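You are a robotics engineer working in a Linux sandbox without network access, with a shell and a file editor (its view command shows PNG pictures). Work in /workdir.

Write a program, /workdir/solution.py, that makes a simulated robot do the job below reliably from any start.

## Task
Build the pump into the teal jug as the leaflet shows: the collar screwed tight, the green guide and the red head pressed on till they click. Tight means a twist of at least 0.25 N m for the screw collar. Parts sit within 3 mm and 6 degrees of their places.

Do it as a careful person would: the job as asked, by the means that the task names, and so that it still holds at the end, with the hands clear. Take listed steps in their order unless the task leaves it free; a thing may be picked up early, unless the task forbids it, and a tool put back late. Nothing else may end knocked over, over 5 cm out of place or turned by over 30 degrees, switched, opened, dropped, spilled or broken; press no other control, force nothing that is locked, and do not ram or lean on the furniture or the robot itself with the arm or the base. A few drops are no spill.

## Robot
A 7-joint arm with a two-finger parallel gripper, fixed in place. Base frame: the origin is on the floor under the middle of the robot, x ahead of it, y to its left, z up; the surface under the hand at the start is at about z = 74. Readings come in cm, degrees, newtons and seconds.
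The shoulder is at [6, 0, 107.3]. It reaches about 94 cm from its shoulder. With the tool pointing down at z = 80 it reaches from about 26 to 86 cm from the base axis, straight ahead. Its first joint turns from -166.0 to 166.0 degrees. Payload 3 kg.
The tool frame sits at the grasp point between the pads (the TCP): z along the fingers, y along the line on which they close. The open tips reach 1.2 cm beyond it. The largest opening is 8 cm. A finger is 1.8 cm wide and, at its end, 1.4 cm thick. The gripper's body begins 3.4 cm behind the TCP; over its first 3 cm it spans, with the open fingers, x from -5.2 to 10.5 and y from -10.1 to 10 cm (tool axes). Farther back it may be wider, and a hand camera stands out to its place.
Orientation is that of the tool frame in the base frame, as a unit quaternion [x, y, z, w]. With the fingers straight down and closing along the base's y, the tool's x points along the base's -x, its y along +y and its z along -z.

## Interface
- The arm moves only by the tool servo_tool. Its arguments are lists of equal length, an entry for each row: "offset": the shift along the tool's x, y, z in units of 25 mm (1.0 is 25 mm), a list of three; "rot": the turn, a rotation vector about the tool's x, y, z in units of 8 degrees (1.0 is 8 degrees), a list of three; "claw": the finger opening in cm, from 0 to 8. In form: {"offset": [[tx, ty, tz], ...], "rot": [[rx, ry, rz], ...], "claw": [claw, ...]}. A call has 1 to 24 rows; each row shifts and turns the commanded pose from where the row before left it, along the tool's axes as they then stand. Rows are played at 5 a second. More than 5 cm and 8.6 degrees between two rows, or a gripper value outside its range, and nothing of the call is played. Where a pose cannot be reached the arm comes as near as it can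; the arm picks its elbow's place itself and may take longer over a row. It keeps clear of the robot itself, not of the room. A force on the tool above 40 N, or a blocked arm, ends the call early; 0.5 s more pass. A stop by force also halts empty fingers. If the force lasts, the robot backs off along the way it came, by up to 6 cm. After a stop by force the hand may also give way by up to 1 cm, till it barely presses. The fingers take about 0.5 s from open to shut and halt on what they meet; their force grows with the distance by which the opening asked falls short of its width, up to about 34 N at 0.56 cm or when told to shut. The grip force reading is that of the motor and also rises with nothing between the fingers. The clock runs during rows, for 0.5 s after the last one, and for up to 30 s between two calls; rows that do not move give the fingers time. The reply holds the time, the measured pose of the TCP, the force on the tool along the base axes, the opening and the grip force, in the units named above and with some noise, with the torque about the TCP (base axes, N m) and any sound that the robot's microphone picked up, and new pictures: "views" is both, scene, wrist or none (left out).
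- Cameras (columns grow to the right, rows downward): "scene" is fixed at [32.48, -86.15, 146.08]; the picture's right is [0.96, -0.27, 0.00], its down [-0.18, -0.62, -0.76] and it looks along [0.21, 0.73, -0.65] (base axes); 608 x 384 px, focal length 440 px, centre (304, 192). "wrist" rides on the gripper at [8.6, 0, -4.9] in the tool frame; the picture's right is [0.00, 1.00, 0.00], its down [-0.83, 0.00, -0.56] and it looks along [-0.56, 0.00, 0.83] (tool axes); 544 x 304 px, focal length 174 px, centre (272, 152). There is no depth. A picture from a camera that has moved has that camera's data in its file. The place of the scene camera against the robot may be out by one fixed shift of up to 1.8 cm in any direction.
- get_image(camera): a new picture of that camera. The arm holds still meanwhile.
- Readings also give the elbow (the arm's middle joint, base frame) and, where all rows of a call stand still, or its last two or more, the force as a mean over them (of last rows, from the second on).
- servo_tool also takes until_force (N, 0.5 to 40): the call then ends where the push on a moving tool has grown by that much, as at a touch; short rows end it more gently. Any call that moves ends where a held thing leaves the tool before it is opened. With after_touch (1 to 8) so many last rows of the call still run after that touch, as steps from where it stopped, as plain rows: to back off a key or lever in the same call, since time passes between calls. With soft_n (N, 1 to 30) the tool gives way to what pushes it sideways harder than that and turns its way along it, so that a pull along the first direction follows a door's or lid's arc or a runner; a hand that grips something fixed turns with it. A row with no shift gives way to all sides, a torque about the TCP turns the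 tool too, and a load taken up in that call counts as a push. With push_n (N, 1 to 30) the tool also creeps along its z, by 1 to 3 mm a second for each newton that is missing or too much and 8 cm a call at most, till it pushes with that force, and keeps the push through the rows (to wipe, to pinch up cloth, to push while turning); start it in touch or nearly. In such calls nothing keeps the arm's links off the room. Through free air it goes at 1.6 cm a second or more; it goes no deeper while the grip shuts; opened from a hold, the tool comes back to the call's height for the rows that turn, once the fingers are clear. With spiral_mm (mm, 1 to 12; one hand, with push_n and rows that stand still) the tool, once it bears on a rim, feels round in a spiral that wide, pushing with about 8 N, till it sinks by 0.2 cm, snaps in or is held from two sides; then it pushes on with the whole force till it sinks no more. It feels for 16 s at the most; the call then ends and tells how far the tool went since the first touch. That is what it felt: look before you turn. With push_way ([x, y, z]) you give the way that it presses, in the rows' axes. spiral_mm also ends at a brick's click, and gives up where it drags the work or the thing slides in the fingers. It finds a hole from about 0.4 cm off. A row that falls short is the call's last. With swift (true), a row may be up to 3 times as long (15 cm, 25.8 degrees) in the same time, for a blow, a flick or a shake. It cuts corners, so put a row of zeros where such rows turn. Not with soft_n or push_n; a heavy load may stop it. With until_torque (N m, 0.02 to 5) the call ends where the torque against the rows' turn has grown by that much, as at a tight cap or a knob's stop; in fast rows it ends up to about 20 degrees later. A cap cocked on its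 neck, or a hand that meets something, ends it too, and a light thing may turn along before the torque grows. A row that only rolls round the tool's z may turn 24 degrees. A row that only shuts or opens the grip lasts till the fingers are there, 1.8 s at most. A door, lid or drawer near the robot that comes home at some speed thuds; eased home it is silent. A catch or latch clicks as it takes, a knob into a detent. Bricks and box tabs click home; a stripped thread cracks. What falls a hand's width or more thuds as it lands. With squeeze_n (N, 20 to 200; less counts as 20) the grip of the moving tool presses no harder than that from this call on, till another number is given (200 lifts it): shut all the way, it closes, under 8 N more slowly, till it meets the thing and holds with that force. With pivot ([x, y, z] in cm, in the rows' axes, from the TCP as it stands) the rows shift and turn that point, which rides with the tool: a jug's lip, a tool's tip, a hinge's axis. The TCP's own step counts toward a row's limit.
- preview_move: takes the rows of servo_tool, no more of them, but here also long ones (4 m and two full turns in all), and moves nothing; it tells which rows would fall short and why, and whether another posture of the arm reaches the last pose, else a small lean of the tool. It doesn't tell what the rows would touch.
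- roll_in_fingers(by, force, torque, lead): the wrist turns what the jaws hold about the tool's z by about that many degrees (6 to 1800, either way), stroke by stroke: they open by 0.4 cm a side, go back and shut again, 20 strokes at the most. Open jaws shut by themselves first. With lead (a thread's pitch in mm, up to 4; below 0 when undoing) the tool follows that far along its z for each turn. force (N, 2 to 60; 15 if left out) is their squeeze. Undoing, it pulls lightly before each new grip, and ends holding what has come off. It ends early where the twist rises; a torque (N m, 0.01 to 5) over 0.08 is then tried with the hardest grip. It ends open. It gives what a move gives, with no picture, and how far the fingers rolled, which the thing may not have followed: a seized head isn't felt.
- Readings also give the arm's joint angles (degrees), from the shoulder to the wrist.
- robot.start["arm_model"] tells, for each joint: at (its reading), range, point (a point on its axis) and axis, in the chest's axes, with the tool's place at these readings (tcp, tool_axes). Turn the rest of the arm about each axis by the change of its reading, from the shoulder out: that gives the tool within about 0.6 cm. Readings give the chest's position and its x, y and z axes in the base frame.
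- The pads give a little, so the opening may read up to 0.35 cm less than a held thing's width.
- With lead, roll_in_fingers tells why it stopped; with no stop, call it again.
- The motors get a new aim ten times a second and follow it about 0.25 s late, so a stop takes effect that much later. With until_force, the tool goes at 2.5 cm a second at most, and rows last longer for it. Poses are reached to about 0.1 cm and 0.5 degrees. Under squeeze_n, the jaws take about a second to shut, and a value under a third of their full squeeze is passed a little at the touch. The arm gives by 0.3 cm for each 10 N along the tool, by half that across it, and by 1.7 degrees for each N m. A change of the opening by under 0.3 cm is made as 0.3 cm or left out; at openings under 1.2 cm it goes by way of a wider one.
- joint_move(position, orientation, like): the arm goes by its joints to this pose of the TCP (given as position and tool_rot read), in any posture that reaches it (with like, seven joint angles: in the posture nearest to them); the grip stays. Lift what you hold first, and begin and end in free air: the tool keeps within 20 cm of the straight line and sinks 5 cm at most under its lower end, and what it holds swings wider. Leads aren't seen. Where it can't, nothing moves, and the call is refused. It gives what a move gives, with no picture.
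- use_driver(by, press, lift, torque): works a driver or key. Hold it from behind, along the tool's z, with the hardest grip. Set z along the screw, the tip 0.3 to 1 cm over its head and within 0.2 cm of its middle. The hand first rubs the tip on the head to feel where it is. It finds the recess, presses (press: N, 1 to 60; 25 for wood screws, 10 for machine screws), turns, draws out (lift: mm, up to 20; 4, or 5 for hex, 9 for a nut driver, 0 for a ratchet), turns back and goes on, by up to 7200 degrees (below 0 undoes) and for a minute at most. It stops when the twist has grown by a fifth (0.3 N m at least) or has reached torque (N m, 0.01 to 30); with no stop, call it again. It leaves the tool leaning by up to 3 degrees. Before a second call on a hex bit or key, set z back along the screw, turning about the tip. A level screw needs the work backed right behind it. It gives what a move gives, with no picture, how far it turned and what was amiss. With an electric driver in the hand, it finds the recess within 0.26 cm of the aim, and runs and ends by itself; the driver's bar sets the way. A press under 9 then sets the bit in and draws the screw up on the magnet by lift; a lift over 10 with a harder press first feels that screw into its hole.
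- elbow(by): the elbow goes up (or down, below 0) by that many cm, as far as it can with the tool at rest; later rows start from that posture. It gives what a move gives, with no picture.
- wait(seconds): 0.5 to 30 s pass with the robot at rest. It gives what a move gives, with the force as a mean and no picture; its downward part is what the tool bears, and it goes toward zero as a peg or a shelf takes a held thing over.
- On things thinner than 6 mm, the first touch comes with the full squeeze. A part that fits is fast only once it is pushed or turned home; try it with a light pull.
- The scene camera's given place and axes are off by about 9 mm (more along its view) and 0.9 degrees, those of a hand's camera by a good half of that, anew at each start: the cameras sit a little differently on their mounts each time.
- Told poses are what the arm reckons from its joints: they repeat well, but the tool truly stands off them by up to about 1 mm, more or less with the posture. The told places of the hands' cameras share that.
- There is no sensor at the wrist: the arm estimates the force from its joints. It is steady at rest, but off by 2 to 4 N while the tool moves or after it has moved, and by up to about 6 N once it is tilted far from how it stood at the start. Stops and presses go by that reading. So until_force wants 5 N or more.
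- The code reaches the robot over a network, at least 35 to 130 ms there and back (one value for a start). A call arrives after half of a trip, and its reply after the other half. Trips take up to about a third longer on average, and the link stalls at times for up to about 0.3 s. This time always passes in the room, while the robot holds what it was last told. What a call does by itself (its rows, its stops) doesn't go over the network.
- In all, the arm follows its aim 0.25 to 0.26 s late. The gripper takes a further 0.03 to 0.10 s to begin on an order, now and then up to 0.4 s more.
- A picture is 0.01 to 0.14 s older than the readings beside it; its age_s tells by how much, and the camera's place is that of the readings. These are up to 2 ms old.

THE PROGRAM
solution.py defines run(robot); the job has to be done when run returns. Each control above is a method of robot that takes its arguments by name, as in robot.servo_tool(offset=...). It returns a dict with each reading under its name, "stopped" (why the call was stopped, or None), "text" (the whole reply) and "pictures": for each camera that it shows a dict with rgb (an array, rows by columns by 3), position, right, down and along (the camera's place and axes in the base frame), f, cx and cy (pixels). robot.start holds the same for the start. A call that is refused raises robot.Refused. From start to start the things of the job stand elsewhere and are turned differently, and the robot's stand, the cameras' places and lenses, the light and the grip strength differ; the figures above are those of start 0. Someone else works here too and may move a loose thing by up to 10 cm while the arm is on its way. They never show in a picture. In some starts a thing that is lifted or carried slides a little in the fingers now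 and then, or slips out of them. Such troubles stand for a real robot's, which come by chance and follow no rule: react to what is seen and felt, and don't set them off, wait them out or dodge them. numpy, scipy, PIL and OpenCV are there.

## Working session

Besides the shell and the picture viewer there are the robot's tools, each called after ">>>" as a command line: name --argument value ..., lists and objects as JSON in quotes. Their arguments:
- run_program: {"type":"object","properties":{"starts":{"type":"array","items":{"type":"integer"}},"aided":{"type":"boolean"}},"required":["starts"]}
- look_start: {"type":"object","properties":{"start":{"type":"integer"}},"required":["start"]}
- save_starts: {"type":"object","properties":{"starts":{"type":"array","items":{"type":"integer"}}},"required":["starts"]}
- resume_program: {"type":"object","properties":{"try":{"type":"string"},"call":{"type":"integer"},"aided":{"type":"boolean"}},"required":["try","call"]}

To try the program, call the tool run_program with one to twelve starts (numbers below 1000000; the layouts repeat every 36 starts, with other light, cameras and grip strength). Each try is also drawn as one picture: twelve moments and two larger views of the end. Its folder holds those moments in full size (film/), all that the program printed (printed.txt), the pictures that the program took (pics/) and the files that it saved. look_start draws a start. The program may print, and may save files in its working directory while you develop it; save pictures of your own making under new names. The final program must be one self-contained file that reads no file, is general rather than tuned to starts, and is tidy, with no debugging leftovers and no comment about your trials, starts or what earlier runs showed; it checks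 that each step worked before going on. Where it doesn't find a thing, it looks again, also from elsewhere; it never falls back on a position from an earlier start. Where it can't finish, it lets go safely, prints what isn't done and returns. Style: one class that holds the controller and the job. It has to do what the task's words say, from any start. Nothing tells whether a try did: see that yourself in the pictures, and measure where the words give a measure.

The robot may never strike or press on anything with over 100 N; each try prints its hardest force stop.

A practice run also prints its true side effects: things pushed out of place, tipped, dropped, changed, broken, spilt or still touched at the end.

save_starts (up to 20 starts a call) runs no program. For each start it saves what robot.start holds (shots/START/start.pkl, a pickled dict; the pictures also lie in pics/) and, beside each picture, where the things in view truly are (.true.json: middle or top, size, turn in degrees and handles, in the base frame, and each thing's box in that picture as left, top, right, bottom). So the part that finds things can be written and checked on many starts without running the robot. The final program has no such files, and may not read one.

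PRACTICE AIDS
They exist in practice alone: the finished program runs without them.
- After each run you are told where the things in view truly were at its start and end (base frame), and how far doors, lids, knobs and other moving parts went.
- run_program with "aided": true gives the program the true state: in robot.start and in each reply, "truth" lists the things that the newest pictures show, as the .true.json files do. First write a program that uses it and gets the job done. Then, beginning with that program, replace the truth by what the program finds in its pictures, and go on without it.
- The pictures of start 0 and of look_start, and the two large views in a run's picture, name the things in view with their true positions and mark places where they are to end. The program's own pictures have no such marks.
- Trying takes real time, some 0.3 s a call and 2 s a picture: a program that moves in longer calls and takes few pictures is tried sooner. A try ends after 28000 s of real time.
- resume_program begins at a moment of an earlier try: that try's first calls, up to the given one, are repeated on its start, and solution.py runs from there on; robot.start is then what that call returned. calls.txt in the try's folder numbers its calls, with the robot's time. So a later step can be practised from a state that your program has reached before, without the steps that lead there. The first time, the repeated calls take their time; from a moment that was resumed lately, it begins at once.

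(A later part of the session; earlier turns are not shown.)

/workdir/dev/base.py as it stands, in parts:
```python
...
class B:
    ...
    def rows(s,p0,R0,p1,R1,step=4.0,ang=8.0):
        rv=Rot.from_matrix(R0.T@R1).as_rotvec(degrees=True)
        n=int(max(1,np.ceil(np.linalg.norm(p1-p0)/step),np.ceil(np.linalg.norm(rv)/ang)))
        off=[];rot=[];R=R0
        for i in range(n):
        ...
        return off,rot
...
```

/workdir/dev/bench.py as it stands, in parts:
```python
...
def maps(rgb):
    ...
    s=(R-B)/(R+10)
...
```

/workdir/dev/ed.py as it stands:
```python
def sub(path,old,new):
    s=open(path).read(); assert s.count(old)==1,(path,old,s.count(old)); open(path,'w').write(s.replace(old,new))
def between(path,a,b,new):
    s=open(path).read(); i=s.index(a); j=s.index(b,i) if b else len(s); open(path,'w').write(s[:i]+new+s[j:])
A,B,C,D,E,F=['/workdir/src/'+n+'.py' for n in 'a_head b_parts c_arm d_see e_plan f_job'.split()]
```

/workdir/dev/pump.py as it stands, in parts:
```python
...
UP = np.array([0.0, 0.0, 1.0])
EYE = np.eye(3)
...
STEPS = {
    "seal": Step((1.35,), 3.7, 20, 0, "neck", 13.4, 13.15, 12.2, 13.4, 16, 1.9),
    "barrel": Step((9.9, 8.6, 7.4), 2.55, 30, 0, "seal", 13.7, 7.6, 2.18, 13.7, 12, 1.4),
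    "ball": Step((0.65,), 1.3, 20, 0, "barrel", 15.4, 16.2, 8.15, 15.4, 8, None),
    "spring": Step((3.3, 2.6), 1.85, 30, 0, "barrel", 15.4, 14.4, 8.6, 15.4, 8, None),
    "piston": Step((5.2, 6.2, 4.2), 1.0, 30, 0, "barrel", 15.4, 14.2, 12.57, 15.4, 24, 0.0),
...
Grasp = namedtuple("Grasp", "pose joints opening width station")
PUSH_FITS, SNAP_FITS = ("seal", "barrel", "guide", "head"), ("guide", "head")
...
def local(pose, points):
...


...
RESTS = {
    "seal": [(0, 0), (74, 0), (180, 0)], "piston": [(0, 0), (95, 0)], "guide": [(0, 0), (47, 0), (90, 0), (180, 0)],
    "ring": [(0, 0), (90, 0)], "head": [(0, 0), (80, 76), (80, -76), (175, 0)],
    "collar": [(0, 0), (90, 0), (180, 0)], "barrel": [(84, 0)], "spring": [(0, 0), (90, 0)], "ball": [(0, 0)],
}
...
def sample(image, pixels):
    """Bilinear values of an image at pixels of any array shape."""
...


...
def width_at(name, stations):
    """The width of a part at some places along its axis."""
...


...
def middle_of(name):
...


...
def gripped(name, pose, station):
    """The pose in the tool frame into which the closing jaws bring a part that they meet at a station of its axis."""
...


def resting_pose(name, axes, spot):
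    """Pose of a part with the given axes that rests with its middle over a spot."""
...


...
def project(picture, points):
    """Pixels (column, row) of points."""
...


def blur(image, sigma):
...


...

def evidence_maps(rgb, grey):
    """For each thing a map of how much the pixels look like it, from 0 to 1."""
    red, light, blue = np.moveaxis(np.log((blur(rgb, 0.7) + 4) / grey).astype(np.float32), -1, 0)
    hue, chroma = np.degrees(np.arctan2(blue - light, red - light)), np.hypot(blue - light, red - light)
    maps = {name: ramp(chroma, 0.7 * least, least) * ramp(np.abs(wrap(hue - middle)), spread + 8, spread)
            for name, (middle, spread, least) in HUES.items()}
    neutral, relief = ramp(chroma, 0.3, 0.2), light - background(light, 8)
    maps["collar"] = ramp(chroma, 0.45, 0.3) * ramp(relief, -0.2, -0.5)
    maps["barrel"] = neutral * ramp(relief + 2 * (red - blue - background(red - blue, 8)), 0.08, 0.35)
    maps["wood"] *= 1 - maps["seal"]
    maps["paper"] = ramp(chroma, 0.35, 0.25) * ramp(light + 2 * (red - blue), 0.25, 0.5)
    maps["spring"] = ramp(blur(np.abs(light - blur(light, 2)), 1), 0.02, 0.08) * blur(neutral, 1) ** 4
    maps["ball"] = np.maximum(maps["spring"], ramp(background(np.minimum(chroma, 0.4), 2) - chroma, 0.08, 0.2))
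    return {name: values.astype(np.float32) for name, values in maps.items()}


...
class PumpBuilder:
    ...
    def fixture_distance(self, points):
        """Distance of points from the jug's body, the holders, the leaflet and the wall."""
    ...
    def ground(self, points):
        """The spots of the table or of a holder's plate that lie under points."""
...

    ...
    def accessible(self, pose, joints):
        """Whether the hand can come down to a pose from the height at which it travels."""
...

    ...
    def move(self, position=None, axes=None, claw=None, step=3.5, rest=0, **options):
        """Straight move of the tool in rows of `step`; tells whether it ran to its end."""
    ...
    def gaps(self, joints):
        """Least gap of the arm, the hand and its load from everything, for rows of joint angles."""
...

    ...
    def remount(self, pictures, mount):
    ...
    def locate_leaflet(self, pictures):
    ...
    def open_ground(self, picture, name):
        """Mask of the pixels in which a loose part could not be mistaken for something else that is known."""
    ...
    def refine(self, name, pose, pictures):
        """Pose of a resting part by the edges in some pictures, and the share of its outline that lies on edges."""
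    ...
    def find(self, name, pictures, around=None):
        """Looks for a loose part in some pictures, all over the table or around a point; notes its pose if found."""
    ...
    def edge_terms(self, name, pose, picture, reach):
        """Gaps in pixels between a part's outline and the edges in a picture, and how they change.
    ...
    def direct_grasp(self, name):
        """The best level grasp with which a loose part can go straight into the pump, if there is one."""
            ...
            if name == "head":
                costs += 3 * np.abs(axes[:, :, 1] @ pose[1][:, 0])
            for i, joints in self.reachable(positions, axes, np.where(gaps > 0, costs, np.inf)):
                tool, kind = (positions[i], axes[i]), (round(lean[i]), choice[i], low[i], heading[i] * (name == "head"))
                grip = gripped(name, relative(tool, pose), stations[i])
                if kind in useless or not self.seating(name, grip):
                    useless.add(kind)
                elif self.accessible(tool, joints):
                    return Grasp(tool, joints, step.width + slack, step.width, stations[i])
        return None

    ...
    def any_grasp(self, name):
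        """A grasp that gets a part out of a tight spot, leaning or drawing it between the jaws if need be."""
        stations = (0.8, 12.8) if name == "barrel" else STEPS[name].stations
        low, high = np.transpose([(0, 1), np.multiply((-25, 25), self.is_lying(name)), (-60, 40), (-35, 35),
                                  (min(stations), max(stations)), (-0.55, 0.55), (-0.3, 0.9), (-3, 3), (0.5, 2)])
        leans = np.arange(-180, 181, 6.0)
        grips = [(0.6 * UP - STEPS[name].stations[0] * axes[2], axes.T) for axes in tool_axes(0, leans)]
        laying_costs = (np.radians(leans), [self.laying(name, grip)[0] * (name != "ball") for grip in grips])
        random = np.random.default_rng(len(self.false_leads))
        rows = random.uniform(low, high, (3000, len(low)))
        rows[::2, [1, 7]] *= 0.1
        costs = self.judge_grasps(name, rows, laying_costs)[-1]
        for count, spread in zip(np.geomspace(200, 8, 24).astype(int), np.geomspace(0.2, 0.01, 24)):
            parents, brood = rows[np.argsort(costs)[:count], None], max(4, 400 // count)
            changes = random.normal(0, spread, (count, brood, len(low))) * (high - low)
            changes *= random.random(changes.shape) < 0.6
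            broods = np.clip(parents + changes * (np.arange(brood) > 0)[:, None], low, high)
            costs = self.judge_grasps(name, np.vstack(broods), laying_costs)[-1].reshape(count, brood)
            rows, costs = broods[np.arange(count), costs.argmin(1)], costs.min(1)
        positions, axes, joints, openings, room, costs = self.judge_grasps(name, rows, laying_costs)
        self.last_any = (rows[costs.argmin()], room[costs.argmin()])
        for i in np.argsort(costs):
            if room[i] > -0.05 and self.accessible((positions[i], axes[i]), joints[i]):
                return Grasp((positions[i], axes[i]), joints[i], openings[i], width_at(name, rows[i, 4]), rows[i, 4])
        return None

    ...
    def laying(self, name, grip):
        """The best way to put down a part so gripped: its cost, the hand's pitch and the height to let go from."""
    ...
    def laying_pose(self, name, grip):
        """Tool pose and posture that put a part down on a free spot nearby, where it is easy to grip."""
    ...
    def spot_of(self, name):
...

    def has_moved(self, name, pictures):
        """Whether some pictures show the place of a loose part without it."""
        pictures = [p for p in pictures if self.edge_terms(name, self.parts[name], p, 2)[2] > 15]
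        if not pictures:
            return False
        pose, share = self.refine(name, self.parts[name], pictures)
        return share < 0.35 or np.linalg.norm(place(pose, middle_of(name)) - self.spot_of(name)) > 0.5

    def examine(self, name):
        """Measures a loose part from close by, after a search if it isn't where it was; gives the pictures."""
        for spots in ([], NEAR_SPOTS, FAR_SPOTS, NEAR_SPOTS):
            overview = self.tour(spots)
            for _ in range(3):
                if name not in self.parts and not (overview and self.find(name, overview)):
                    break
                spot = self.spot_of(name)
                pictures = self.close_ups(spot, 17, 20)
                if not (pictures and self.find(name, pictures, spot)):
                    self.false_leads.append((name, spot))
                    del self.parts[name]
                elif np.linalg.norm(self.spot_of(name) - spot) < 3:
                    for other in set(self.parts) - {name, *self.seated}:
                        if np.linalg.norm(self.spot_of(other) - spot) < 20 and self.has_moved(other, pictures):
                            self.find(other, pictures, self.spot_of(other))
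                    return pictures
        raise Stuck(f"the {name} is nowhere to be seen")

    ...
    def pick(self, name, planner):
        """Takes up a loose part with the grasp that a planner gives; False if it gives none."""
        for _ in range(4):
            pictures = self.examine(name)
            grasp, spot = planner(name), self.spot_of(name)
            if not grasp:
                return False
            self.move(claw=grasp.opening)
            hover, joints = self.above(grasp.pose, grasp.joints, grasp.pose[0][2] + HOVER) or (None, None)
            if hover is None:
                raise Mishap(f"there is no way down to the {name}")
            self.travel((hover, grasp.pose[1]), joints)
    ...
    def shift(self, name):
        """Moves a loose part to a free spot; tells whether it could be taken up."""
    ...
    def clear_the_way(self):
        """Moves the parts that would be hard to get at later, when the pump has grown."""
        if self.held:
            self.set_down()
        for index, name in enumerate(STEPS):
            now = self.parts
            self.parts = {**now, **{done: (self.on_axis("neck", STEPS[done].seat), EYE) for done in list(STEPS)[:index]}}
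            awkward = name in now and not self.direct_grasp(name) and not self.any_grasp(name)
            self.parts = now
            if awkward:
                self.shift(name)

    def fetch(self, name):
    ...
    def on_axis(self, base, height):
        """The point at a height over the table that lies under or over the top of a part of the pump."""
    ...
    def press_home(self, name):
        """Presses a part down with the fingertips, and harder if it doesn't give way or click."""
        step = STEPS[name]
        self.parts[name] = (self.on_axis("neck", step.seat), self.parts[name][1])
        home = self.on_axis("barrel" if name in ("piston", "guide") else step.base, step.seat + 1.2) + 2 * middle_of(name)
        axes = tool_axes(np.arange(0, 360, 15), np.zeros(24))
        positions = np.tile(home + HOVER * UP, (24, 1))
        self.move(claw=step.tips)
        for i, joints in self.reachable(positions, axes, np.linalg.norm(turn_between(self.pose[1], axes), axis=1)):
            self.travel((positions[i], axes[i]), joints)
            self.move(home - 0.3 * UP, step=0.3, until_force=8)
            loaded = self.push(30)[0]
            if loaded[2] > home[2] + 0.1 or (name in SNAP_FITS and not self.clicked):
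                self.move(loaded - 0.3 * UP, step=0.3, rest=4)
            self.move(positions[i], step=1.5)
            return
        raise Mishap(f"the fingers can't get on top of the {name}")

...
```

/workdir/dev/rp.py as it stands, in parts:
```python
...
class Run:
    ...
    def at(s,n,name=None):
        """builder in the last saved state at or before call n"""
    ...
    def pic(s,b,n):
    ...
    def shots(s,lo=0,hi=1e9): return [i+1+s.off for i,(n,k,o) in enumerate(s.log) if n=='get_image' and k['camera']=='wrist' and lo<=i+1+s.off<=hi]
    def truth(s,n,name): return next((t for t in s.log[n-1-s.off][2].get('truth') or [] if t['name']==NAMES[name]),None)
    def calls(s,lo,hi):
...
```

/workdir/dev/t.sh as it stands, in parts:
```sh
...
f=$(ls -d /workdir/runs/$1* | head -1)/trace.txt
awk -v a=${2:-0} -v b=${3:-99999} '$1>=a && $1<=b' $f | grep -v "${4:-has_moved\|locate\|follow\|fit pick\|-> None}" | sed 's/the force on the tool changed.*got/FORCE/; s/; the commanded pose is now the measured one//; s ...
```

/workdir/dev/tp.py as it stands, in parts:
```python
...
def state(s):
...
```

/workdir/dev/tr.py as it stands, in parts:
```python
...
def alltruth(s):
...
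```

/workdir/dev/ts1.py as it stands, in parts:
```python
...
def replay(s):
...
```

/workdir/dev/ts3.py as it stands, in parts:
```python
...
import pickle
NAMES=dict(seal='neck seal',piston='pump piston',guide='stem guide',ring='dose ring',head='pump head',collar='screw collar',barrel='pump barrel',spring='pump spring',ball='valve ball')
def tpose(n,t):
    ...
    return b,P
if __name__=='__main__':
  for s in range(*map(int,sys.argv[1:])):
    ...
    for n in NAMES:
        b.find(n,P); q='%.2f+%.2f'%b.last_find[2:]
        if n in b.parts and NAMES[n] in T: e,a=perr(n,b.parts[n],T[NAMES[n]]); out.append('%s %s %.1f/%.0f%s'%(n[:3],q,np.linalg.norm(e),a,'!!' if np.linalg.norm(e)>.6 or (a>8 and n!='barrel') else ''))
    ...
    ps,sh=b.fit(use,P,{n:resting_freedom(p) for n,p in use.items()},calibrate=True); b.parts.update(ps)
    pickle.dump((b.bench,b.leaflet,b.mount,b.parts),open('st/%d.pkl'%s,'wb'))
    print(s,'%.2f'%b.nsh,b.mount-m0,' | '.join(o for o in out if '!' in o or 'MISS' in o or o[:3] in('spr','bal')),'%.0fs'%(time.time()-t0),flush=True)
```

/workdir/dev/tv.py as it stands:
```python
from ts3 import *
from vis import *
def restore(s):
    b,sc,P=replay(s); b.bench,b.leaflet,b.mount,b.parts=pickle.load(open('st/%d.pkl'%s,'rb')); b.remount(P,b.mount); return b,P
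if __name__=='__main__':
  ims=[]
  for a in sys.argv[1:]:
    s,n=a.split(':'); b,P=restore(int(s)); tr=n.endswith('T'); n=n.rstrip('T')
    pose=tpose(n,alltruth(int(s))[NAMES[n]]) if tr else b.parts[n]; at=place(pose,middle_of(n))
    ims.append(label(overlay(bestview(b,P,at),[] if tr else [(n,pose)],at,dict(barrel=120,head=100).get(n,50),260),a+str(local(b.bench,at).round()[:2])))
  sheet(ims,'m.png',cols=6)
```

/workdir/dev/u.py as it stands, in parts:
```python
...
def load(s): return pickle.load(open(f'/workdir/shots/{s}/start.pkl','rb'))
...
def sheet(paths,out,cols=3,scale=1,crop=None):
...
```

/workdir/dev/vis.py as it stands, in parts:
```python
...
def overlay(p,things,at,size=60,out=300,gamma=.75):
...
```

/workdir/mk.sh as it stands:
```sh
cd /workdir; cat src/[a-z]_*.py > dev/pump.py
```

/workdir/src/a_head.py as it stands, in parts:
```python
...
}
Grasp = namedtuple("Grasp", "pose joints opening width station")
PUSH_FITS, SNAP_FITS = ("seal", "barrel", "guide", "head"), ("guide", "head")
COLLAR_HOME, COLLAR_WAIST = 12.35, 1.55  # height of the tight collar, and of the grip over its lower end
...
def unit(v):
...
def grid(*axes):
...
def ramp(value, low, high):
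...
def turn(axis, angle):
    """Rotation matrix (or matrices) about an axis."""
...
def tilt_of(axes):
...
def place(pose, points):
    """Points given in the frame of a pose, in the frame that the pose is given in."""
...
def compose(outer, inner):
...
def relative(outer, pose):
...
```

View /workdir/dev/m.png

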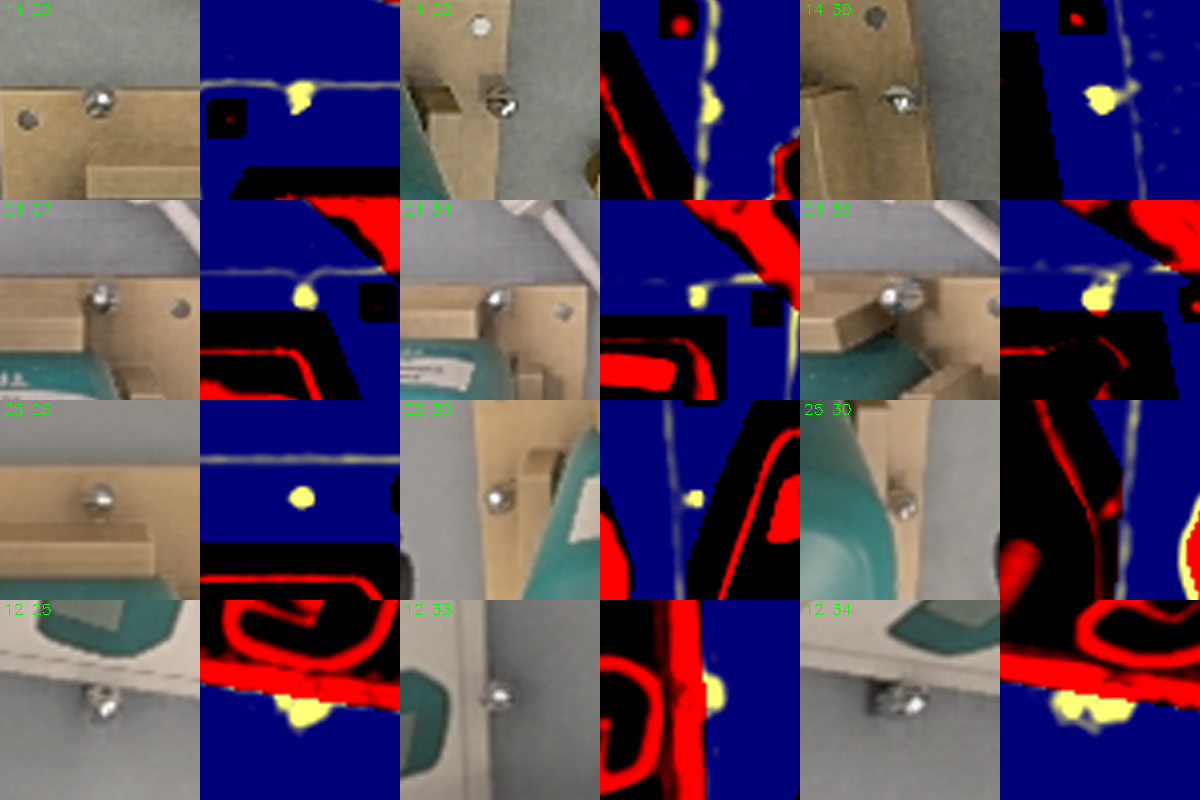

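```bash
cd /workdir/dev; cat > q9.py <<'E'
from rp import *
from ts3 import prep,replay,alltruth
import pump
def sets(which):
    for s in (0,1,2,4,6,8,10,13,15,18,22,31):
        if 'r' not in which: break
        R=Run('033_start%d'%s); b=R.at(40); P=[R.pic(b,n) for n in R.shots(0,28)]
        yield 'r%d'%s,b,P,next(R.truth(n,'ball') for n in R.shots() if R.truth(n,'ball'))
    for s in range(35):
        if s not in which: continue
        b,sc,P=replay(s); b.bench,b.leaflet,b.mount,b.parts=pickle.load(open('st/%d.pkl'%s,'rb')); b.remount(P,b.mount)
        yield s,b,P,alltruth(s)['valve ball']
if __name__=='__main__':
  for s,b,P,t in sets(eval(sys.argv[1])):
    b.locate_leaflet(P); b.parts.pop('ball',None); out=[]; f=b.match
    def m(name,views,spot):
        r=f(name,views,spot); e=np.linalg.norm((spot-t['centre'])[:2]); out.append(('T' if e<1.5 else 'f%s'%local(b.bench,spot)[:2].round())+' %.2f+%.2f'%r[2:]); return r
    b.match=m; ok=b.find('ball',P)
    print(s,ok and np.linalg.norm(b.spot_of('ball')-t['centre'])<.6,' | '.join(out),flush=True)
E
(OMP_NUM_THREADS=1 python q9.py "['r']+list(range(10))" > a.txt &  OMP_NUM_THREADS=1 python q9.py "list(range(10,35))" > b.txt; wait); cat a.txt b.txt | cut -c1-110
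```

```text
r0 True T 0.76+0.53 | f[-15.  -1.] 0.45+0.22 | f[23. 26.] 0.45+0.33
r1 True T 0.74+0.51
r2 True T 0.66+0.68 | f[ 5. 31.] 0.48+0.31 | f[18. 24.] 0.58+0.42
r4 True T 0.68+0.50 | f[-5. -9.] 0.43+0.37 | f[24. 16.] 0.59+0.19
r6 True T 0.76+0.57 | f[17. 13.] 0.49+0.54 | f[  5. -18.] 0.50+0.49
r8 True T 0.75+0.68 | f[ -6. -37.] 0.59+0.49 | f[ -5. -13.] 0.41+0.56
r10 True T 0.73+0.71 | f[-16.   1.] 0.48+0.43 | f[-15.  24.] 0.34+0.39
r13 True T 0.69+0.63 | f[-9. -9.] 0.45+0.58 | f[28. 16.] 0.25+0.30
r15 True T 0.69+0.54
r18 True T 0.66+0.60 | f[23. 19.] 0.46+0.54 | f[13. 30.] 0.33+0.41
r22 True T 0.78+0.77 | f[26. 18.] 0.60+0.49 | f[-8. 15.] 0.38+0.48
r31 True T 0.70+0.50 | f[ 7. 14.] 0.35+0.59 | f[19. 24.] 0.63+0.49
0 True T 0.77+0.52 | f[-15.  -1.] 0.58+0.46 | f[12. 58.] 0.16+0.13
1 True T 0.67+0.57 | f[ 9. 22.] 0.20+0.31 | f[17.  8.] 0.65+0.26
2 True T 0.63+0.55 | f[20. 25.] 0.48+0.25 | f[ -0. -22.] 0.38+0.43
3 True f[-15.   8.] 0.42+0.46 | T 0.57+0.72 | f[20. 26.] 0.64+0.54
4 True T 0.61+0.59 | f[-4. -9.] 0.45+0.32 | f[24. 16.] 0.55+0.27
5 True T 0.75+0.68 | f[25. 17.] 0.57+0.42 | f[-18.  51.] 0.16+0.25
6 True T 0.74+0.78 | f[17. 13.] 0.42+0.65 | f[-6. 15.] 0.44+0.26
7 True T 0.81+0.75 | f[ 2. -9.] 0.36+0.22 | f[ 9. 23.] 0.21+0.25
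8 True T 0.67+0.65 | f[ -7. -36.] 0.59+0.58 | f[30. 25.] 0.24+0.36
9 True f[-8.  2.] 0.37+0.27 | T 0.73+0.82 | f[ -4. -14.] 0.39+0.41
10 True T 0.68+0.81 | f[-16.   1.] 0.46+0.34 | f[-33.  14.] 0.44+0.23
11 True T 0.78+0.64 | f[25. 14.] 0.53+0.45 | f[10. 25.] 0.60+0.39
12 True T 0.58+0.53 | f[25. 22.] 0.44+0.58 | f[-12. -27.] 0.53+0.44
13 True T 0.78+0.58 | f[-9. -9.] 0.49+0.51 | f[20. 10.] 0.68+0.32
14 False f[10. 16.] 0.39+0.54 | f[ -2. -20.] 0.40+0.39 | f[10. 22.] 0.24+0.22
15 True T 0.70+0.69 | f[33. 29.] 0.20+0.30 | f[22. 18.] 0.45+0.57
16 True T 0.67+0.75 | f[ 9. 23.] 0.26+0.31 | f[23. 30.] 0.63+0.36
17 True T 0.78+0.59 | f[10. 26.] 0.57+0.34 | f[-1. 12.] 0.36+0.21
18 True T 0.69+0.68 | f[22. 19.] 0.51+0.42 | f[-32.  14.] 0.27+0.50
19 True T 0.59+0.40 | f[ 3. -9.] 0.46+0.33 | f[-22.  28.] 0.41+0.33
20 True T 0.63+0.63 | f[ 6. 14.] 0.35+0.46 | f[-9. -9.] 0.46+0.57
21 True T 0.60+0.64 | f[-15.  -3.] 0.29+0.33 | f[ -8. -18.] 0.47+0.45
22 True T 0.78+0.64 | f[26. 18.] 0.55+0.52 | f[-14.  -7.] 0.43+0.40
23 True T 0.81+0.69 | f[23. 57.] 0.21+0.10 | f[ -8. -13.] 0.46+0.59
24 False f[ 8. -0.] 0.52+0.19 | f[ -6. -12.] 0.35+0.37 | f[21. 22.] 0.65+0.37
25 False f[26. 29.] 0.59+0.63 | f[-16.  20.] 0.40+0.57 | f[ -4. -25.] 0.43+0.62
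26 True T 0.60+0.57 | f[26. 58.] 0.24+0.13 | f[10. 22.] 0.18+0.26
27 True f[-8.  4.] 0.45+0.25 | T 0.69+0.56 | f[ 9. 11.] 0.51+0.38
28 True T 0.72+0.64 | f[22. 17.] 0.58+0.40 | f[ 9. 22.] 0.19+0.31
29 True T 0.72+0.79 | f[23. 23.] 0.49+0.41 | f[19. 19.] 0.58+0.30
30 True T 0.79+0.69 | f[25. 18.] 0.28+0.38 | f[21. 17.] 0.57+0.61
31 True T 0.70+0.45 | f[  1. -19.] 0.44+0.45 | f[-3.  9.] 0.28+0.37
32 True T 0.76+0.71 | f[ 8. -2.] 0.52+0.27 | f[-3. 18.] 0.44+0.36
33 True T 0.68+0.49 | f[15. 18.] 0.42+0.48
34 False f[-8. -2.] 0.43+0.34 | T 0.78+0.37 | f[20. 18.] 0.61+0.57
```

```bash
cd /workdir/dev; cat > q10.py <<'E'
from q9 import *
def glints(rgb,n=11):
    light=np.log(blur(rgb,.7)[...,2]+4); h=n//2
    lines=[cv2.line(np.zeros((n,n),np.uint8),(h+x,h+y),(h-x,h-y),1) for x,y in np.round(h*turn(UP,np.arange(0,180,22.5))[:,:2,0]).astype(int).tolist()]
    return light-np.max([cv2.morphologyEx(light,cv2.MORPH_OPEN,l) for l in lines],0)
if __name__=='__main__':
  for s,b,P,t in sets(eval(sys.argv[1])):
    b.locate_leaflet(P); b.parts.pop('ball',None)
    xs, ys = np.arange(TABLE_EDGE_X + 1, WALL_X - 2, 0.5), np.arange(-52, 58, 0.5)
    spots = b.ground(place(b.bench, grid(xs, ys, [0]))); wanted = b.fixture_distance(spots + UP) > 0.3
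    sums=0
    for p in P:
        mask=b.open_ground(p,'ball'); g=cv2.dilate(ramp(glints(p.rgb),.08,.4).astype('f')*mask,np.ones((5,5),'uint8'))
        near=np.minimum(1, 28 / np.linalg.norm(spots - p.camera[0], axis=1, keepdims=True)) ** 2
        sums=sums+near*sample(np.dstack([g*mask,mask]),project(p,spots+.7*UP))
    votes=blur((sums[:,0]/(sums[:,1]+.3)*wanted).reshape(len(xs),len(ys)),.7)
    peaks=np.flatnonzero(votes==maximum_filter(votes,11)); peaks=peaks[np.argsort(-votes.ravel()[peaks])[:3]]
    print(s,' | '.join(('T' if np.linalg.norm((spots[k]-t['centre'])[:2])<1.5 else 'f%s'%local(b.bench,spots[k])[:2].round())+' %.2f'%votes.ravel()[k] for k in peaks),flush=True)
E
(OMP_NUM_THREADS=1 python q10.py "['r']+list(range(10))" > a.txt &  OMP_NUM_THREADS=1 python q10.py "list(range(10,35))" > b.txt; wait); cat a.txt b.txt | cut -c1-110
```

```text
r0 T 0.59 | f[-3.  7.] 0.16 | f[7. 8.] 0.04
r1 T 0.54 | f[7. 8.] 0.01 | f[ 6. -8.] 0.01
r2 T 0.57 | f[-2.  7.] 0.05 | f[4. 6.] 0.02
r4 T 0.63 | f[-6. -5.] 0.00 | f[ 3. 16.] 0.00
r6 T 0.57 | f[7. 9.] 0.08 | f[-7.  9.] 0.06
r8 T 0.65 | f[-6.  8.] 0.08 | f[7. 9.] 0.06
r10 T 0.51 | f[6. 4.] 0.06 | f[7. 9.] 0.06
r13 T 0.51 | f[-2.  7.] 0.04 | f[4. 7.] 0.01
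r15 T 0.67 | f[-7.  3.] 0.06 | f[-3.  7.] 0.06
r18 T 0.69 | f[3. 7.] 0.04 | f[-2.  7.] 0.04
r22 T 0.51 | f[-3.  7.] 0.23 | f[3. 7.] 0.07
r31 T 0.64 | f[ 3. 29.] 0.22 | f[-1.  9.] 0.08
0 T 0.63 | f[7. 9.] 0.04 | f[-2.  7.] 0.03
1 T 0.43 | f[-6.  5.] 0.02 | f[7. 8.] 0.01
2 T 0.52 | f[7. 8.] 0.03 | f[ 6. -1.] 0.01
3 T 0.56 | f[20. 26.] 0.10 | f[7. 8.] 0.06
4 T 0.60 | f[-0.  9.] 0.04 | f[ 3. 16.] 0.01
5 T 0.48 | f[-3. -7.] 0.01 | f[7. 3.] 0.01
6 T 0.59 | f[4. 6.] 0.27 | f[ 3. 30.] 0.16
7 T 0.60 | f[0. 8.] 0.05 | f[ 6. -2.] 0.04
8 T 0.58 | f[0. 8.] 0.08 | f[7. 8.] 0.08
9 T 0.60 | f[0. 8.] 0.07 | f[ 5. 16.] 0.04
10 T 0.50 | f[7. 8.] 0.03 | f[ 3. 18.] 0.02
11 T 0.58 | f[ 5. 16.] 0.06 | f[ 4. 30.] 0.02
12 T 0.55 | f[  2. -13.] 0.07 | f[7. 8.] 0.06
13 T 0.52 | f[ 7. -8.] 0.00 | f[ 9. 22.] 0.00
14 T 0.62 | f[7. 8.] 0.06 | f[-1.  9.] 0.05
15 T 0.51 | f[-2.  7.] 0.08 | f[7. 9.] 0.05
16 T 0.47 | f[-1.  9.] 0.06 | f[6. 3.] 0.03
17 T 0.65 | f[-3.  6.] 0.13 | f[2. 6.] 0.12
18 T 0.66 | f[-5.  5.] 0.05 | f[7. 8.] 0.03
19 T 0.66 | f[4. 6.] 0.04 | f[ 3. 15.] 0.02
20 T 0.68 | f[-0.  8.] 0.03 | f[7. 4.] 0.01
21 T 0.65 | f[4. 6.] 0.05 | f[7. 8.] 0.05
22 T 0.54 | f[7. 9.] 0.06 | f[-7.  8.] 0.03
23 T 0.50 | f[-2.  7.] 0.12 | f[ 3. 30.] 0.10
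24 T 0.66 | f[-2.  9.] 0.06 | f[7. 8.] 0.04
25 T 0.62 | f[4. 6.] 0.06 | f[-2.  9.] 0.04
26 T 0.50 | f[-6.  5.] 0.03 | f[7. 8.] 0.01
27 T 0.56 | f[ 6. -2.] 0.02 | f[-5.  5.] 0.02
28 T 0.70 | f[-7.  8.] 0.04 | f[ 6. -2.] 0.03
29 T 0.32 | f[4. 6.] 0.04 | f[0. 8.] 0.04
30 T 0.55 | f[ 3. 30.] 0.05 | f[ 7. -1.] 0.04
31 T 0.65 | f[-1.  9.] 0.07 | f[-6. -5.] 0.02
32 T 0.61 | f[-1.  9.] 0.08 | f[7. 8.] 0.06
33 T 0.69 | f[3. 6.] 0.08 | f[-2.  9.] 0.06
34 T 0.66 | f[7. 9.] 0.07 | f[7. 5.] 0.03
```

```bash
cd /workdir/dev; python - <<'EOF'
from ed import *
sub(B,'def evidence_maps(rgb, grey):','''def glints(light):
    """By how much each pixel outshines the brightest line through it: high at small highlights only."""
    lines = [cv2.line(np.zeros((11, 11), np.uint8), (5 + x, 5 + y), (5 - x, 5 - y), 1)
             for x, y in ((5, 0), (5, 2), (4, 4), (2, 5), (0, 5), (-2, 5), (-4, 4), (-5, 2))]
    return light - np.max([cv2.morphologyEx(light, cv2.MORPH_OPEN, line) for line in lines], 0)


def evidence_maps(rgb, grey):''')
sub(B,'''    return {name: values.astype(np.float32)''','''    maps["ball"] *= cv2.dilate(ramp(glints(blue), 0.1, 0.3), cv2.getStructuringElement(cv2.MORPH_ELLIPSE, (17, 17)))
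    return {name: values.astype(np.float32)''')
EOF
sh ../mk.sh; cd /workdir/dev; (OMP_NUM_THREADS=1 python q9.py "['r']+list(range(10))" > a.txt &  OMP_NUM_THREADS=1 python q9.py "list(range(10,35))" > b.txt; wait); cat a.txt b.txt | cut -c1-110 | awk '{printf "%s%s",$0,(NR%2?"   ##  ":"\n")}'; echo; cat ../runs/033*/trace.txt | awk '$2=="find" && $5=="True"{split($6,a,/[=+]/); if(!($3 in L)||a[2]<L[$3])L[$3]=a[2]; if(!($3 in S)||a[3]<S[$3])S[$3]=a[3]} END{for(k in L)print k,L[k],S[k]}'
```

```text
r0 True T 0.77+0.56   ##  r1 True T 0.74+0.51
r2 True T 0.74+0.68   ##  r4 True T 0.68+0.50
r6 True T 0.78+0.57   ##  r8 True T 0.75+0.67
r10 True T 0.75+0.70   ##  r13 True T 0.73+0.63
r15 True T 0.69+0.54   ##  r18 True T 0.66+0.60
r22 True T 0.77+0.77   ##  r31 True T 0.70+0.50
0 True T 0.80+0.52   ##  1 True T 0.62+0.58
2 True T 0.71+0.52   ##  3 True T 0.57+0.72
4 True T 0.57+0.52   ##  5 True T 0.76+0.68
6 True T 0.74+0.79   ##  7 True T 0.81+0.75
8 True T 0.74+0.65   ##  9 True T 0.79+0.82
10 True T 0.72+0.78   ##  11 True T 0.77+0.65
12 True T 0.68+0.53   ##  13 True T 0.82+0.58
14 True T 0.56+0.75 | f[ 3. 16.] 0.19+0.55   ##  15 True T 0.73+0.69
16 True T 0.69+0.76   ##  17 True T 0.79+0.59
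18 True T 0.69+0.68   ##  19 True T 0.57+0.40
20 True T 0.70+0.63   ##  21 True T 0.60+0.64
22 True T 0.79+0.65   ##  23 True T 0.82+0.72
24 True T 0.50+0.57   ##  25 True T 0.39+0.88 | f[ 4. 16.] 0.25+0.54
26 True T 0.60+0.57   ##  27 True T 0.69+0.56
28 True T 0.72+0.64   ##  29 True T 0.59+0.79
30 True T 0.80+0.73   ##  31 True T 0.70+0.45
32 True T 0.76+0.68   ##  33 True T 0.69+0.48
34 True T 0.78+0.37   ##  
barrel 0.55 0.50
guide 0.75 0.80
ball 0.36 0.26
piston 0.78 0.73
ring 0.53 0.68
spring 0.30 0.42
seal 0.68 0.63
head 0.85 0.67
collar 0.38 0.60
```

```bash
cd /workdir/dev; grep -h "find spring" ../runs/033*/trace.txt | sed 's/  */ /g; s/(array(.*\]), //' | cut -c1-80 | awk '{printf "%s%s",$0,(NR%2?"   ##  ":"\n")}'; echo; grep -h "find .* False" ../runs/033*/trace.txt | cut -c1-70; grep -h "fit has_moved" ../runs/033*/trace.txt | awk '$7<0.42{print $4,$7}' | sort | awk '{printf "%s %s, ",$1,$2}'
```

```text
 37 find spring 9 True 1.07=0.66+0.66 'err [ 0.05 0.02 -0.03] tilt 0.0/0')   ##   231 find spring 2 True 1.09=0.79+0.61 'err [ 0.04 0.02 -0.01] tilt 0.0/0')
 37 find spring 9 True 0.96=0.70+0.53 'err [-0.04 0.08 0.01] tilt 0.0/0')   ##   163 find spring 2 True 0.98=0.69+0.56 'err [-0.05 -0.01 0.01] tilt 0.0/0')
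 37 find spring 9 True 1.10=0.53+0.76 'err [ 0.05 -0.08 0.01] tilt 0.0/0')   ##   160 find spring 2 True 1.00=0.65+0.59 'err [ 0.07 -0.12 0.02] tilt 0.0/0')
 37 find spring 9 True 1.01=0.66+0.60 'err [ 0.02 -0.01 0.04] tilt 0.0/0')   ##   181 find spring 2 True 1.09=0.75+0.64 'err [0.02 0.02 0.06] tilt 0.0/0')
 37 find spring 9 True 1.07=0.55+0.71 'err [-0.14 -0.04 -0.02] tilt 0.0/0')   ##   206 find spring 2 True 1.12=0.75+0.66 'err [-0. -0.06 -0.03] tilt 0.0/0')
 37 find spring 9 True 0.98=0.58+0.61 'err [0.1 0.01 0.06] tilt 0.0/0')   ##   205 find spring 2 True 1.05=0.64+0.65 'err [0.03 0. 0.09] tilt 0.0/0')
 37 find spring 9 True 0.96=0.70+0.53 'err [0.03 0.03 0.02] tilt 0.0/0')   ##   186 find spring 2 True 0.88=0.72+0.44 'err [-0.08 -0. 0.05] tilt 0.0/0')
 37 find spring 9 True 1.14=0.62+0.75 'err [0.06 0.01 0.04] tilt 0.0/0')   ##   184 find spring 2 True 1.20=0.71+0.76 'err [-0.02 -0.01 0.04] tilt 0.0/0')
 37 find spring 9 True 1.04=0.58+0.67 'err [-0.04 0.08 0. ] tilt 0.0/0')   ##   184 find spring 2 True 1.12=0.72+0.68 'err [0.01 0.06 0.01] tilt 0.0/0')
 37 find spring 9 True 0.78=0.55+0.42 'err [-0.04 0.06 -0.02] tilt 0.0/0')   ##   161 find spring 2 False 0.56=0.34+0.31 
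 191 find spring 2 True 0.81=0.30+0.67 'err [ 4.21 2.77 -1.11] tilt 90.8/0')   ##   220 find spring 2 True 0.77=0.54+0.42 'err [ 0.01 0.03 -0.01] tilt 0.0/0')
 226 find spring 2 True 0.79=0.54+0.44 'err [-0.07 0.12 -0.01] tilt 0.0/0')   ##   37 find spring 9 True 1.16=0.56+0.81 'err [-0.02 -0.05 -0.02] tilt 0.0/0')
 37 find spring 9 True 1.13=0.61+0.75 'err [ 0.07 -0.02 -0. ] tilt 0.0/0')   ##   178 find spring 2 True 1.22=0.79+0.74 'err [ 0.04 -0.05 -0. ] tilt 0.0/0')

 100 find barrel 2 False 0.56=0.21+0.37 
 161 find spring 2 False 0.56=0.34+0.31 
 386 find guide 2 False 0.00=0.00+0.00 
ball 0.19, ball 0.28, ball 0.30, ball 0.30, ball 0.33, ball 0.35, ball 0.36, ball 0.36, ball 0.38, ball 0.39, ball 0.39, spring 0.31, spring 0.34, spring 0.36, spring 0.36, spring 0.39, spring 0.41, 
```

```bash
cd /workdir/dev; python - <<'EOF'
from ed import *
sub(A,'Grasp = namedtuple("Grasp", "pose joints opening width station")','Grasp = namedtuple("Grasp", "pose joints opening width station room")')
sub(A,'PUSH_FITS, SNAP_FITS = ("seal", "barrel", "guide", "head"), ("guide", "head")','PUSH_FITS, SNAP_FITS = ("seal", "barrel", "piston", "guide", "head"), ("guide", "head")')
sub(E,'return Grasp(tool, joints, step.width + slack, step.width, stations[i])','return Grasp(tool, joints, step.width + slack, step.width, stations[i], gaps[i])')
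sub(E,'''        stations = (0.8, 12.8) if name == "barrel" else STEPS[name].stations
''','''        stations = STEPS[name].stations * 2 if name == "ball" else (0.3, 2 * middle_of(name)[2] - 0.3)
''')
sub(E,'''(min(stations), max(stations)), (-0.55, 0.55)''','''stations, (-0.55, 0.55)''')
sub(E,'''            if room[i] > -0.05 and self.accessible((positions[i], axes[i]), joints[i]):
                return Grasp((positions[i], axes[i]), joints[i], openings[i], width_at(name, rows[i, 4]), rows[i, 4])
''','''            tool, station = (positions[i], axes[i]), rows[i, 4]
            if room[i] > -0.15 and self.accessible(tool, joints[i]):
                return Grasp(tool, joints[i], openings[i], width_at(name, station), station, room[i])
''')
between(F,'    def has_moved(','    def examine(','''    def has_moved(self, name, pictures):
        """Whether some pictures show the place of a loose part without it."""
        pictures = [p for p in pictures if self.edge_terms(name, self.parts[name], p, 2)[2] > 15]
        if not pictures:
            return False
        pose, share = self.refine(name, self.parts[name], pictures)
        likeness = self.likeness(name, [(p, np.dstack([p.maps[name], p.clear])) for p in pictures], pose, 0 * EYE[:1])
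        return share + likeness[0] < 0.55 or np.linalg.norm(place(pose, middle_of(name)) - self.spot_of(name)) > 0.5

''')
sub(F,'''            awkward = name in now and not self.direct_grasp(name) and not self.any_grasp(name)
            self.parts = now
            if awkward:
                self.shift(name)
''','''            later = name in now and (self.direct_grasp(name) or self.any_grasp(name))
            self.parts, room = now, later.room if later else -1
            if name in now and room < 0.25 and (grasp := self.any_grasp(name)) and grasp.room > room:
                self.shift(name)
''')
sub(F,'''        for _ in range(4):
            if self.pick(name, self.direct_grasp):''','''        for _ in range(6):
            if self.pick(name, self.direct_grasp):''')
sub(F,'''if loaded[2] > home[2] + 0.1 or (name in SNAP_FITS and not self.clicked):
                self.move(loaded - 0.3 * UP, step=0.3, rest=4)''','''if loaded[2] > home[2] + 0.3 or (name in SNAP_FITS and not self.clicked):
                self.move(loaded - 0.2 * UP, step=0.3, rest=4)''')
EOF
sh ../mk.sh; cd /workdir/dev; cat > tf.py <<'E'
from tp import *
b0=state(9)
for n in sys.argv[1].split(','):
  for tilt,spin in RESTS[n][1:]:
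    for spot,h in (((-15,-20,0),30),((-3,-42,0),200)):
        b=state(9); b.parts={'neck':b.bench}
        for d in list(STEPS)[:list(STEPS).index(n)]: b.parts[d]=(b.bench[0]+UP*STEPS[d].seat,EYE)
        b.parts[n]=resting_pose(n,turn(UP,h)@turn(EYE[1],tilt)@turn(UP,spin),place(b.bench,spot)); out=[]
        for k in range(4):
            g=b.direct_grasp(n)
            if g: out.append('direct lean %.0f room %.1f'%(180-tilt_of(relative(g.pose,b.parts[n])[1]),g.room)); break
            g=b.any_grasp(n)
            if not g: out.append('NONE %s %.2f'%b.last_any); break
            grip=gripped(n,relative(g.pose,b.parts[n]),g.station); c,p,d=b.laying(n,grip); pose,j=b.laying_pose(n,grip); R=pose[1]@grip[1]; t=tilt_of(R)
            out.append('st %.1f pitch %.0f pad %.1f,%.1f room %.2f lay %.0f drop %.1f -> %.0f'%(g.station,b.last_any[0][2],*b.last_any[0][5:7],g.room,p,d,t))
            tt=min([r[0] for r in RESTS[n]],key=lambda x:abs(x-t)); ax=unit(np.cross(UP,R[:,2])+1e-9)
            b.parts[n]=resting_pose(n,turn(ax,tt-t)@R,b.ground(place(compose(pose,grip),middle_of(n))))
        print(n,tilt,spin,' | '.join(out),flush=True)
E
(OMP_NUM_THREADS=1 python tf.py seal,guide,ring > a.txt 2>&1 &  OMP_NUM_THREADS=1 python tf.py head,collar,spring,piston > b.txt 2>&1; wait); cat a.txt b.txt | cut -c1-250
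```

```text
seal 74 0 direct lean 29 room 2.0
seal 74 0 direct lean 29 room 2.0
seal 180 0 st 0.3 pitch 32 pad 0.3,0.6 room 0.40 lay -62 drop 1.1 -> 86 | direct lean 69 room 5.6
seal 180 0 st 0.3 pitch 32 pad 0.4,0.6 room 0.40 lay -60 drop 0.9 -> 88 | direct lean 69 room 5.7
guide 47 0 direct lean 2 room 1.3
guide 47 0 direct lean 22 room 2.3
guide 90 0 st 1.1 pitch -54 pad -0.5,0.5 room 0.41 lay 32 drop 0.2 -> 4 | direct lean 0 room 5.0
guide 90 0 st 1.2 pitch 33 pad 0.1,0.6 room 0.41 lay -52 drop 0.1 -> 5 | direct lean 0 room 5.0
guide 180 0 st 0.6 pitch 31 pad 0.0,0.6 room 0.42 lay -54 drop 0.1 -> 95 | st 1.4 pitch 34 pad 0.1,0.6 room 0.40 lay -52 drop 0.1 -> 5 | direct lean 0 room 5.0
guide 180 0 st 0.6 pitch 31 pad -0.0,0.6 room 0.41 lay -56 drop 0.2 -> 93 | st 0.9 pitch 34 pad 0.2,0.6 room 0.40 lay -50 drop 0.2 -> 7 | direct lean 0 room 5.0
ring 90 0 direct lean 45 room 1.2
ring 90 0 direct lean 65 room 1.4
head 80 76 st 0.4 pitch -44 pad -0.3,0.6 room 0.42 lay 32 drop 0.7 -> 4 | direct lean 0 room 5.8
head 80 76 st 0.3 pitch 26 pad 0.0,0.5 room 0.41 lay -50 drop 0.8 -> 4 | direct lean 0 room 5.8
head 80 -76 st 0.4 pitch -45 pad -0.3,-0.0 room 0.44 lay 32 drop 1.2 -> 3 | direct lean 0 room 5.8
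head 80 -76 st 0.3 pitch 26 pad 0.0,0.6 room 0.43 lay -50 drop 0.7 -> 4 | direct lean 0 room 5.8
head 175 0 st 0.7 pitch -50 pad -0.0,0.5 room 0.47 lay 46 drop 0.1 -> 79 | direct lean 35 room 3.8
head 175 0 st 0.7 pitch -51 pad 0.0,0.6 room 0.41 lay 44 drop 0.1 -> 81 | direct lean 35 room 3.5
collar 90 0 direct lean 45 room 2.0
collar 90 0 direct lean 65 room 2.9
collar 180 0 st 0.8 pitch 31 pad -0.0,0.6 room 0.41 lay -58 drop 0.1 -> 91 | direct lean 80 room 5.7
collar 180 0 st 0.7 pitch 30 pad -0.0,0.5 room 0.69 lay -60 drop 0.1 -> 90 | direct lean 80 room 5.7
spring 90 0 direct lean 50 room 1.5
spring 90 0 direct lean 65 room 1.7
piston 95 0 direct lean 55 room 1.3
piston 95 0 direct lean 55 room 1.3
```

```bash
cd /workdir; for s in 0 15 10; do grep -v "has_moved\|locate\|follow\|fit pick" runs/033_start$s/trace.txt | tail -17 | grep -v "None\|aim_" | sed 's/np.float64//g; s/  */ /g; s/the force on the tool changed.*got/FORCE/' | cut -c1-150; echo; done; cd dev; python -c "
from rp import *
R=Run('033_start10'); R.calls(505,511)"
```

```text
 546 inspect ring -> 0.05 (1.4s)
 552 find head 2 True 1.49=0.89+0.97 (array([ -0.55, -34.07, 1.19]), 'err [-0.01 0.02 -0.02] tilt 0.0/0 yaw 0.0')
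 552 direct_grasp head -> op 4.9 st 2.1 h -50 tilt 0 j [-42. 58. -0. 75. 0. 48. 8.] (0.4s)
 559 fit measure_grip head 1 share 0.64 d [-0.01 -0. 0. ] [ 0.01 -0.06 -0.14] err [-0.04 0.04 -0.03] tilt 0.1/0 yaw 0.0
 560 pick head -> (True, 3.47) (5.6s)
 565 fit measure_grip head 1 share 0.52 d [-0.01 0. 0. ] [ 0.03 -0.7 1.12] err [-0.13 0.04 -0.02] tilt 1.1/0 yaw -2.7
 571 let_go -> [ 0.11 -0.1 19.08] (0.0s)
 574 | stopped in row 14: FORCE z 22.68 F [-1.4 -1.5 3.8]
 575 | heard: snap z 22.06 F [-7.3 1.2 29.5]
 576 push 30 -> [ 0.15 -0.09 22.07] (0.0s)
 583 fit inspect head 2 share 0.85 d [-0.03 -0.04 0.05] [-0.41 0.13 2.4 ] err [ 0.03 -0.02 -0.03] tilt 0.4/0 yaw -0.7
 583 inspect head -> 0.05 (2.0s)

 542 inspect ring -> 0.04 (1.4s)
 548 find head 2 True 1.48=0.88+0.96 (array([11.82, -9.19, 1.2 ]), 'err [-0.08 0.05 -0.04] tilt 0.0/0 yaw -0.0')
 548 direct_grasp head -> op 4.9 st 2.1 h 70 tilt 10 j [ 54. 69. -1. 51. -2. 69. -16.] (0.3s)
 555 fit measure_grip head 1 share 0.77 d [-0.03 -0. 0. ] [-0. -0.03 0.37] err [-0.14 -0.06 -0.03] tilt 0.3/0 yaw 0.3
 556 pick head -> (True, 3.48) (5.6s)
 561 fit measure_grip head 1 share 0.66 d [-0.04 -0.03 -0.09] [ 0.02 -0.07 -2.48] err [ 0.05 -0.04 -0.14] tilt 0.2/1 yaw 2.5
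 569 let_go -> [-0.05 0.12 19.08] (0.0s)
 572 | stopped in row 14: FORCE z 22.71 F [1.2 0. 0.5]
 573 | heard: snap z 22.04 F [-0.6 -5.9 29.7]
 574 push 30 -> [ 0.11 0.2 22.07] (0.0s)
 581 fit inspect head 2 share 0.85 d [ 0.03 -0.12 -0. ] [-0.19 0.5 -2.76] err [-0.1 0.02 -0.12] tilt 0.5/0 yaw 0.4
 581 inspect head -> -0.00 (2.0s)

 480 inspect ring -> 0.02 (1.4s)
 487 find head 2 True 1.49=0.88+0.96 (array([ -0.11, -14.53, 1.2 ]), 'err [ 0.02 -0.15 0.02] tilt 0.0/0 yaw -0.5')
 487 direct_grasp head -> op 4.9 st 2.1 h 50 tilt 0 j [ -5. 33. 0. 123. 0. 24. -55.] (0.4s)
 494 fit measure_grip head 1 share 0.79 d [-0.05 -0.01 0. ] [-0.02 -0.06 0.88] err [ 0.03 -0.18 0.02] tilt 0.2/0 yaw 0.5
 495 pick head -> (True, 3.48) (5.9s)
 500 fit measure_grip head 1 share 0.79 d [ 0. -0. -0.] [-0.02 -0.18 -0.16] err [ 0.08 -0.08 -0.02] tilt 0.2/0 yaw 0.5
 506 let_go -> [ 0.1 -0.04 19.03] (0.0s)
 509 | stopped in row 14: FORCE z 22.73 F [-1.2 0.6 3.2]
 510 | heard: snap | stopped in row 4: the force on the tool passed its limit at 40 N (the readings are from after the stop); the commanded pose is no
 511 push 30 -> [ 0.08 -0.01 22.16] (0.0s)
 519 fit inspect head 2 share 0.91 d [-0.04 -0.03 0.03] [-0.28 -1.13 -0.22] err [ 0.03 -0.09 -0.02] tilt 1.2/1 yaw -0.4
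 519 inspect head -> 0.03 (2.0s)

505 servo_tool 4 {} [61.92  9.96 96.01] F [-1.33  1.95  1.83] op 4.37  
506 servo_tool 3 {} [ 61.89   9.92 100.06] F [-1.1 -0.1  0. ] op 4.37  
507 servo_tool 1 {} [ 61.89   9.92 100.05] F [-1.12 -0.04 -0.01] op 0.0  
508 joint_move 0 {} [ 61.89   9.91 100.05] F [-1.3  0.1 -0.4] op 0.0  
509 servo_tool 15 {'until_force': 8} [61.86  9.88 96.73] F [-1.2  0.6  3.2] op 0.0  stopped in row 14: the force on the tool
510 servo_tool 10 {'push_n': 30} [61.92  9.9  96.19] F [-3.49  0.31 13.84] op 0.0 snap stopped in row 4: the force on the tool 
511 servo_tool 2 {} [61.91  9.9  96.19] F [0.4 2.9 3.3] op 0.0  
```

```bash
cd /workdir/dev; cat > q7.py <<'E'
from rp import *
ims=[]
R=Run('033_start22')
for n in (149,177,209):
    b=R.at(n,'bore_shades'); p=R.pic(b,n); print(p.camera[0]-b.on_axis('barrel',15.4),b.joints)
    ims.append(overlay(p,[],b.on_axis('barrel',12),70,250,.6))
sheet(ims,'m.png',cols=4)
E
OMP_NUM_THREADS=1 python q7.py
```

```text
[-3.73 -1.01 12.47] [40.5 60.1  3.2 39.9  1.6 89.  26.7]
[-0.   -3.94 12.44] [ 48.   52.8   0.4  53.3  -6.9  81.3 -40.7]
[ 0.38 -2.05 12.92] [ 51.9  60.4  -1.8  40.6 -11.9  90.7 -48.8]
```

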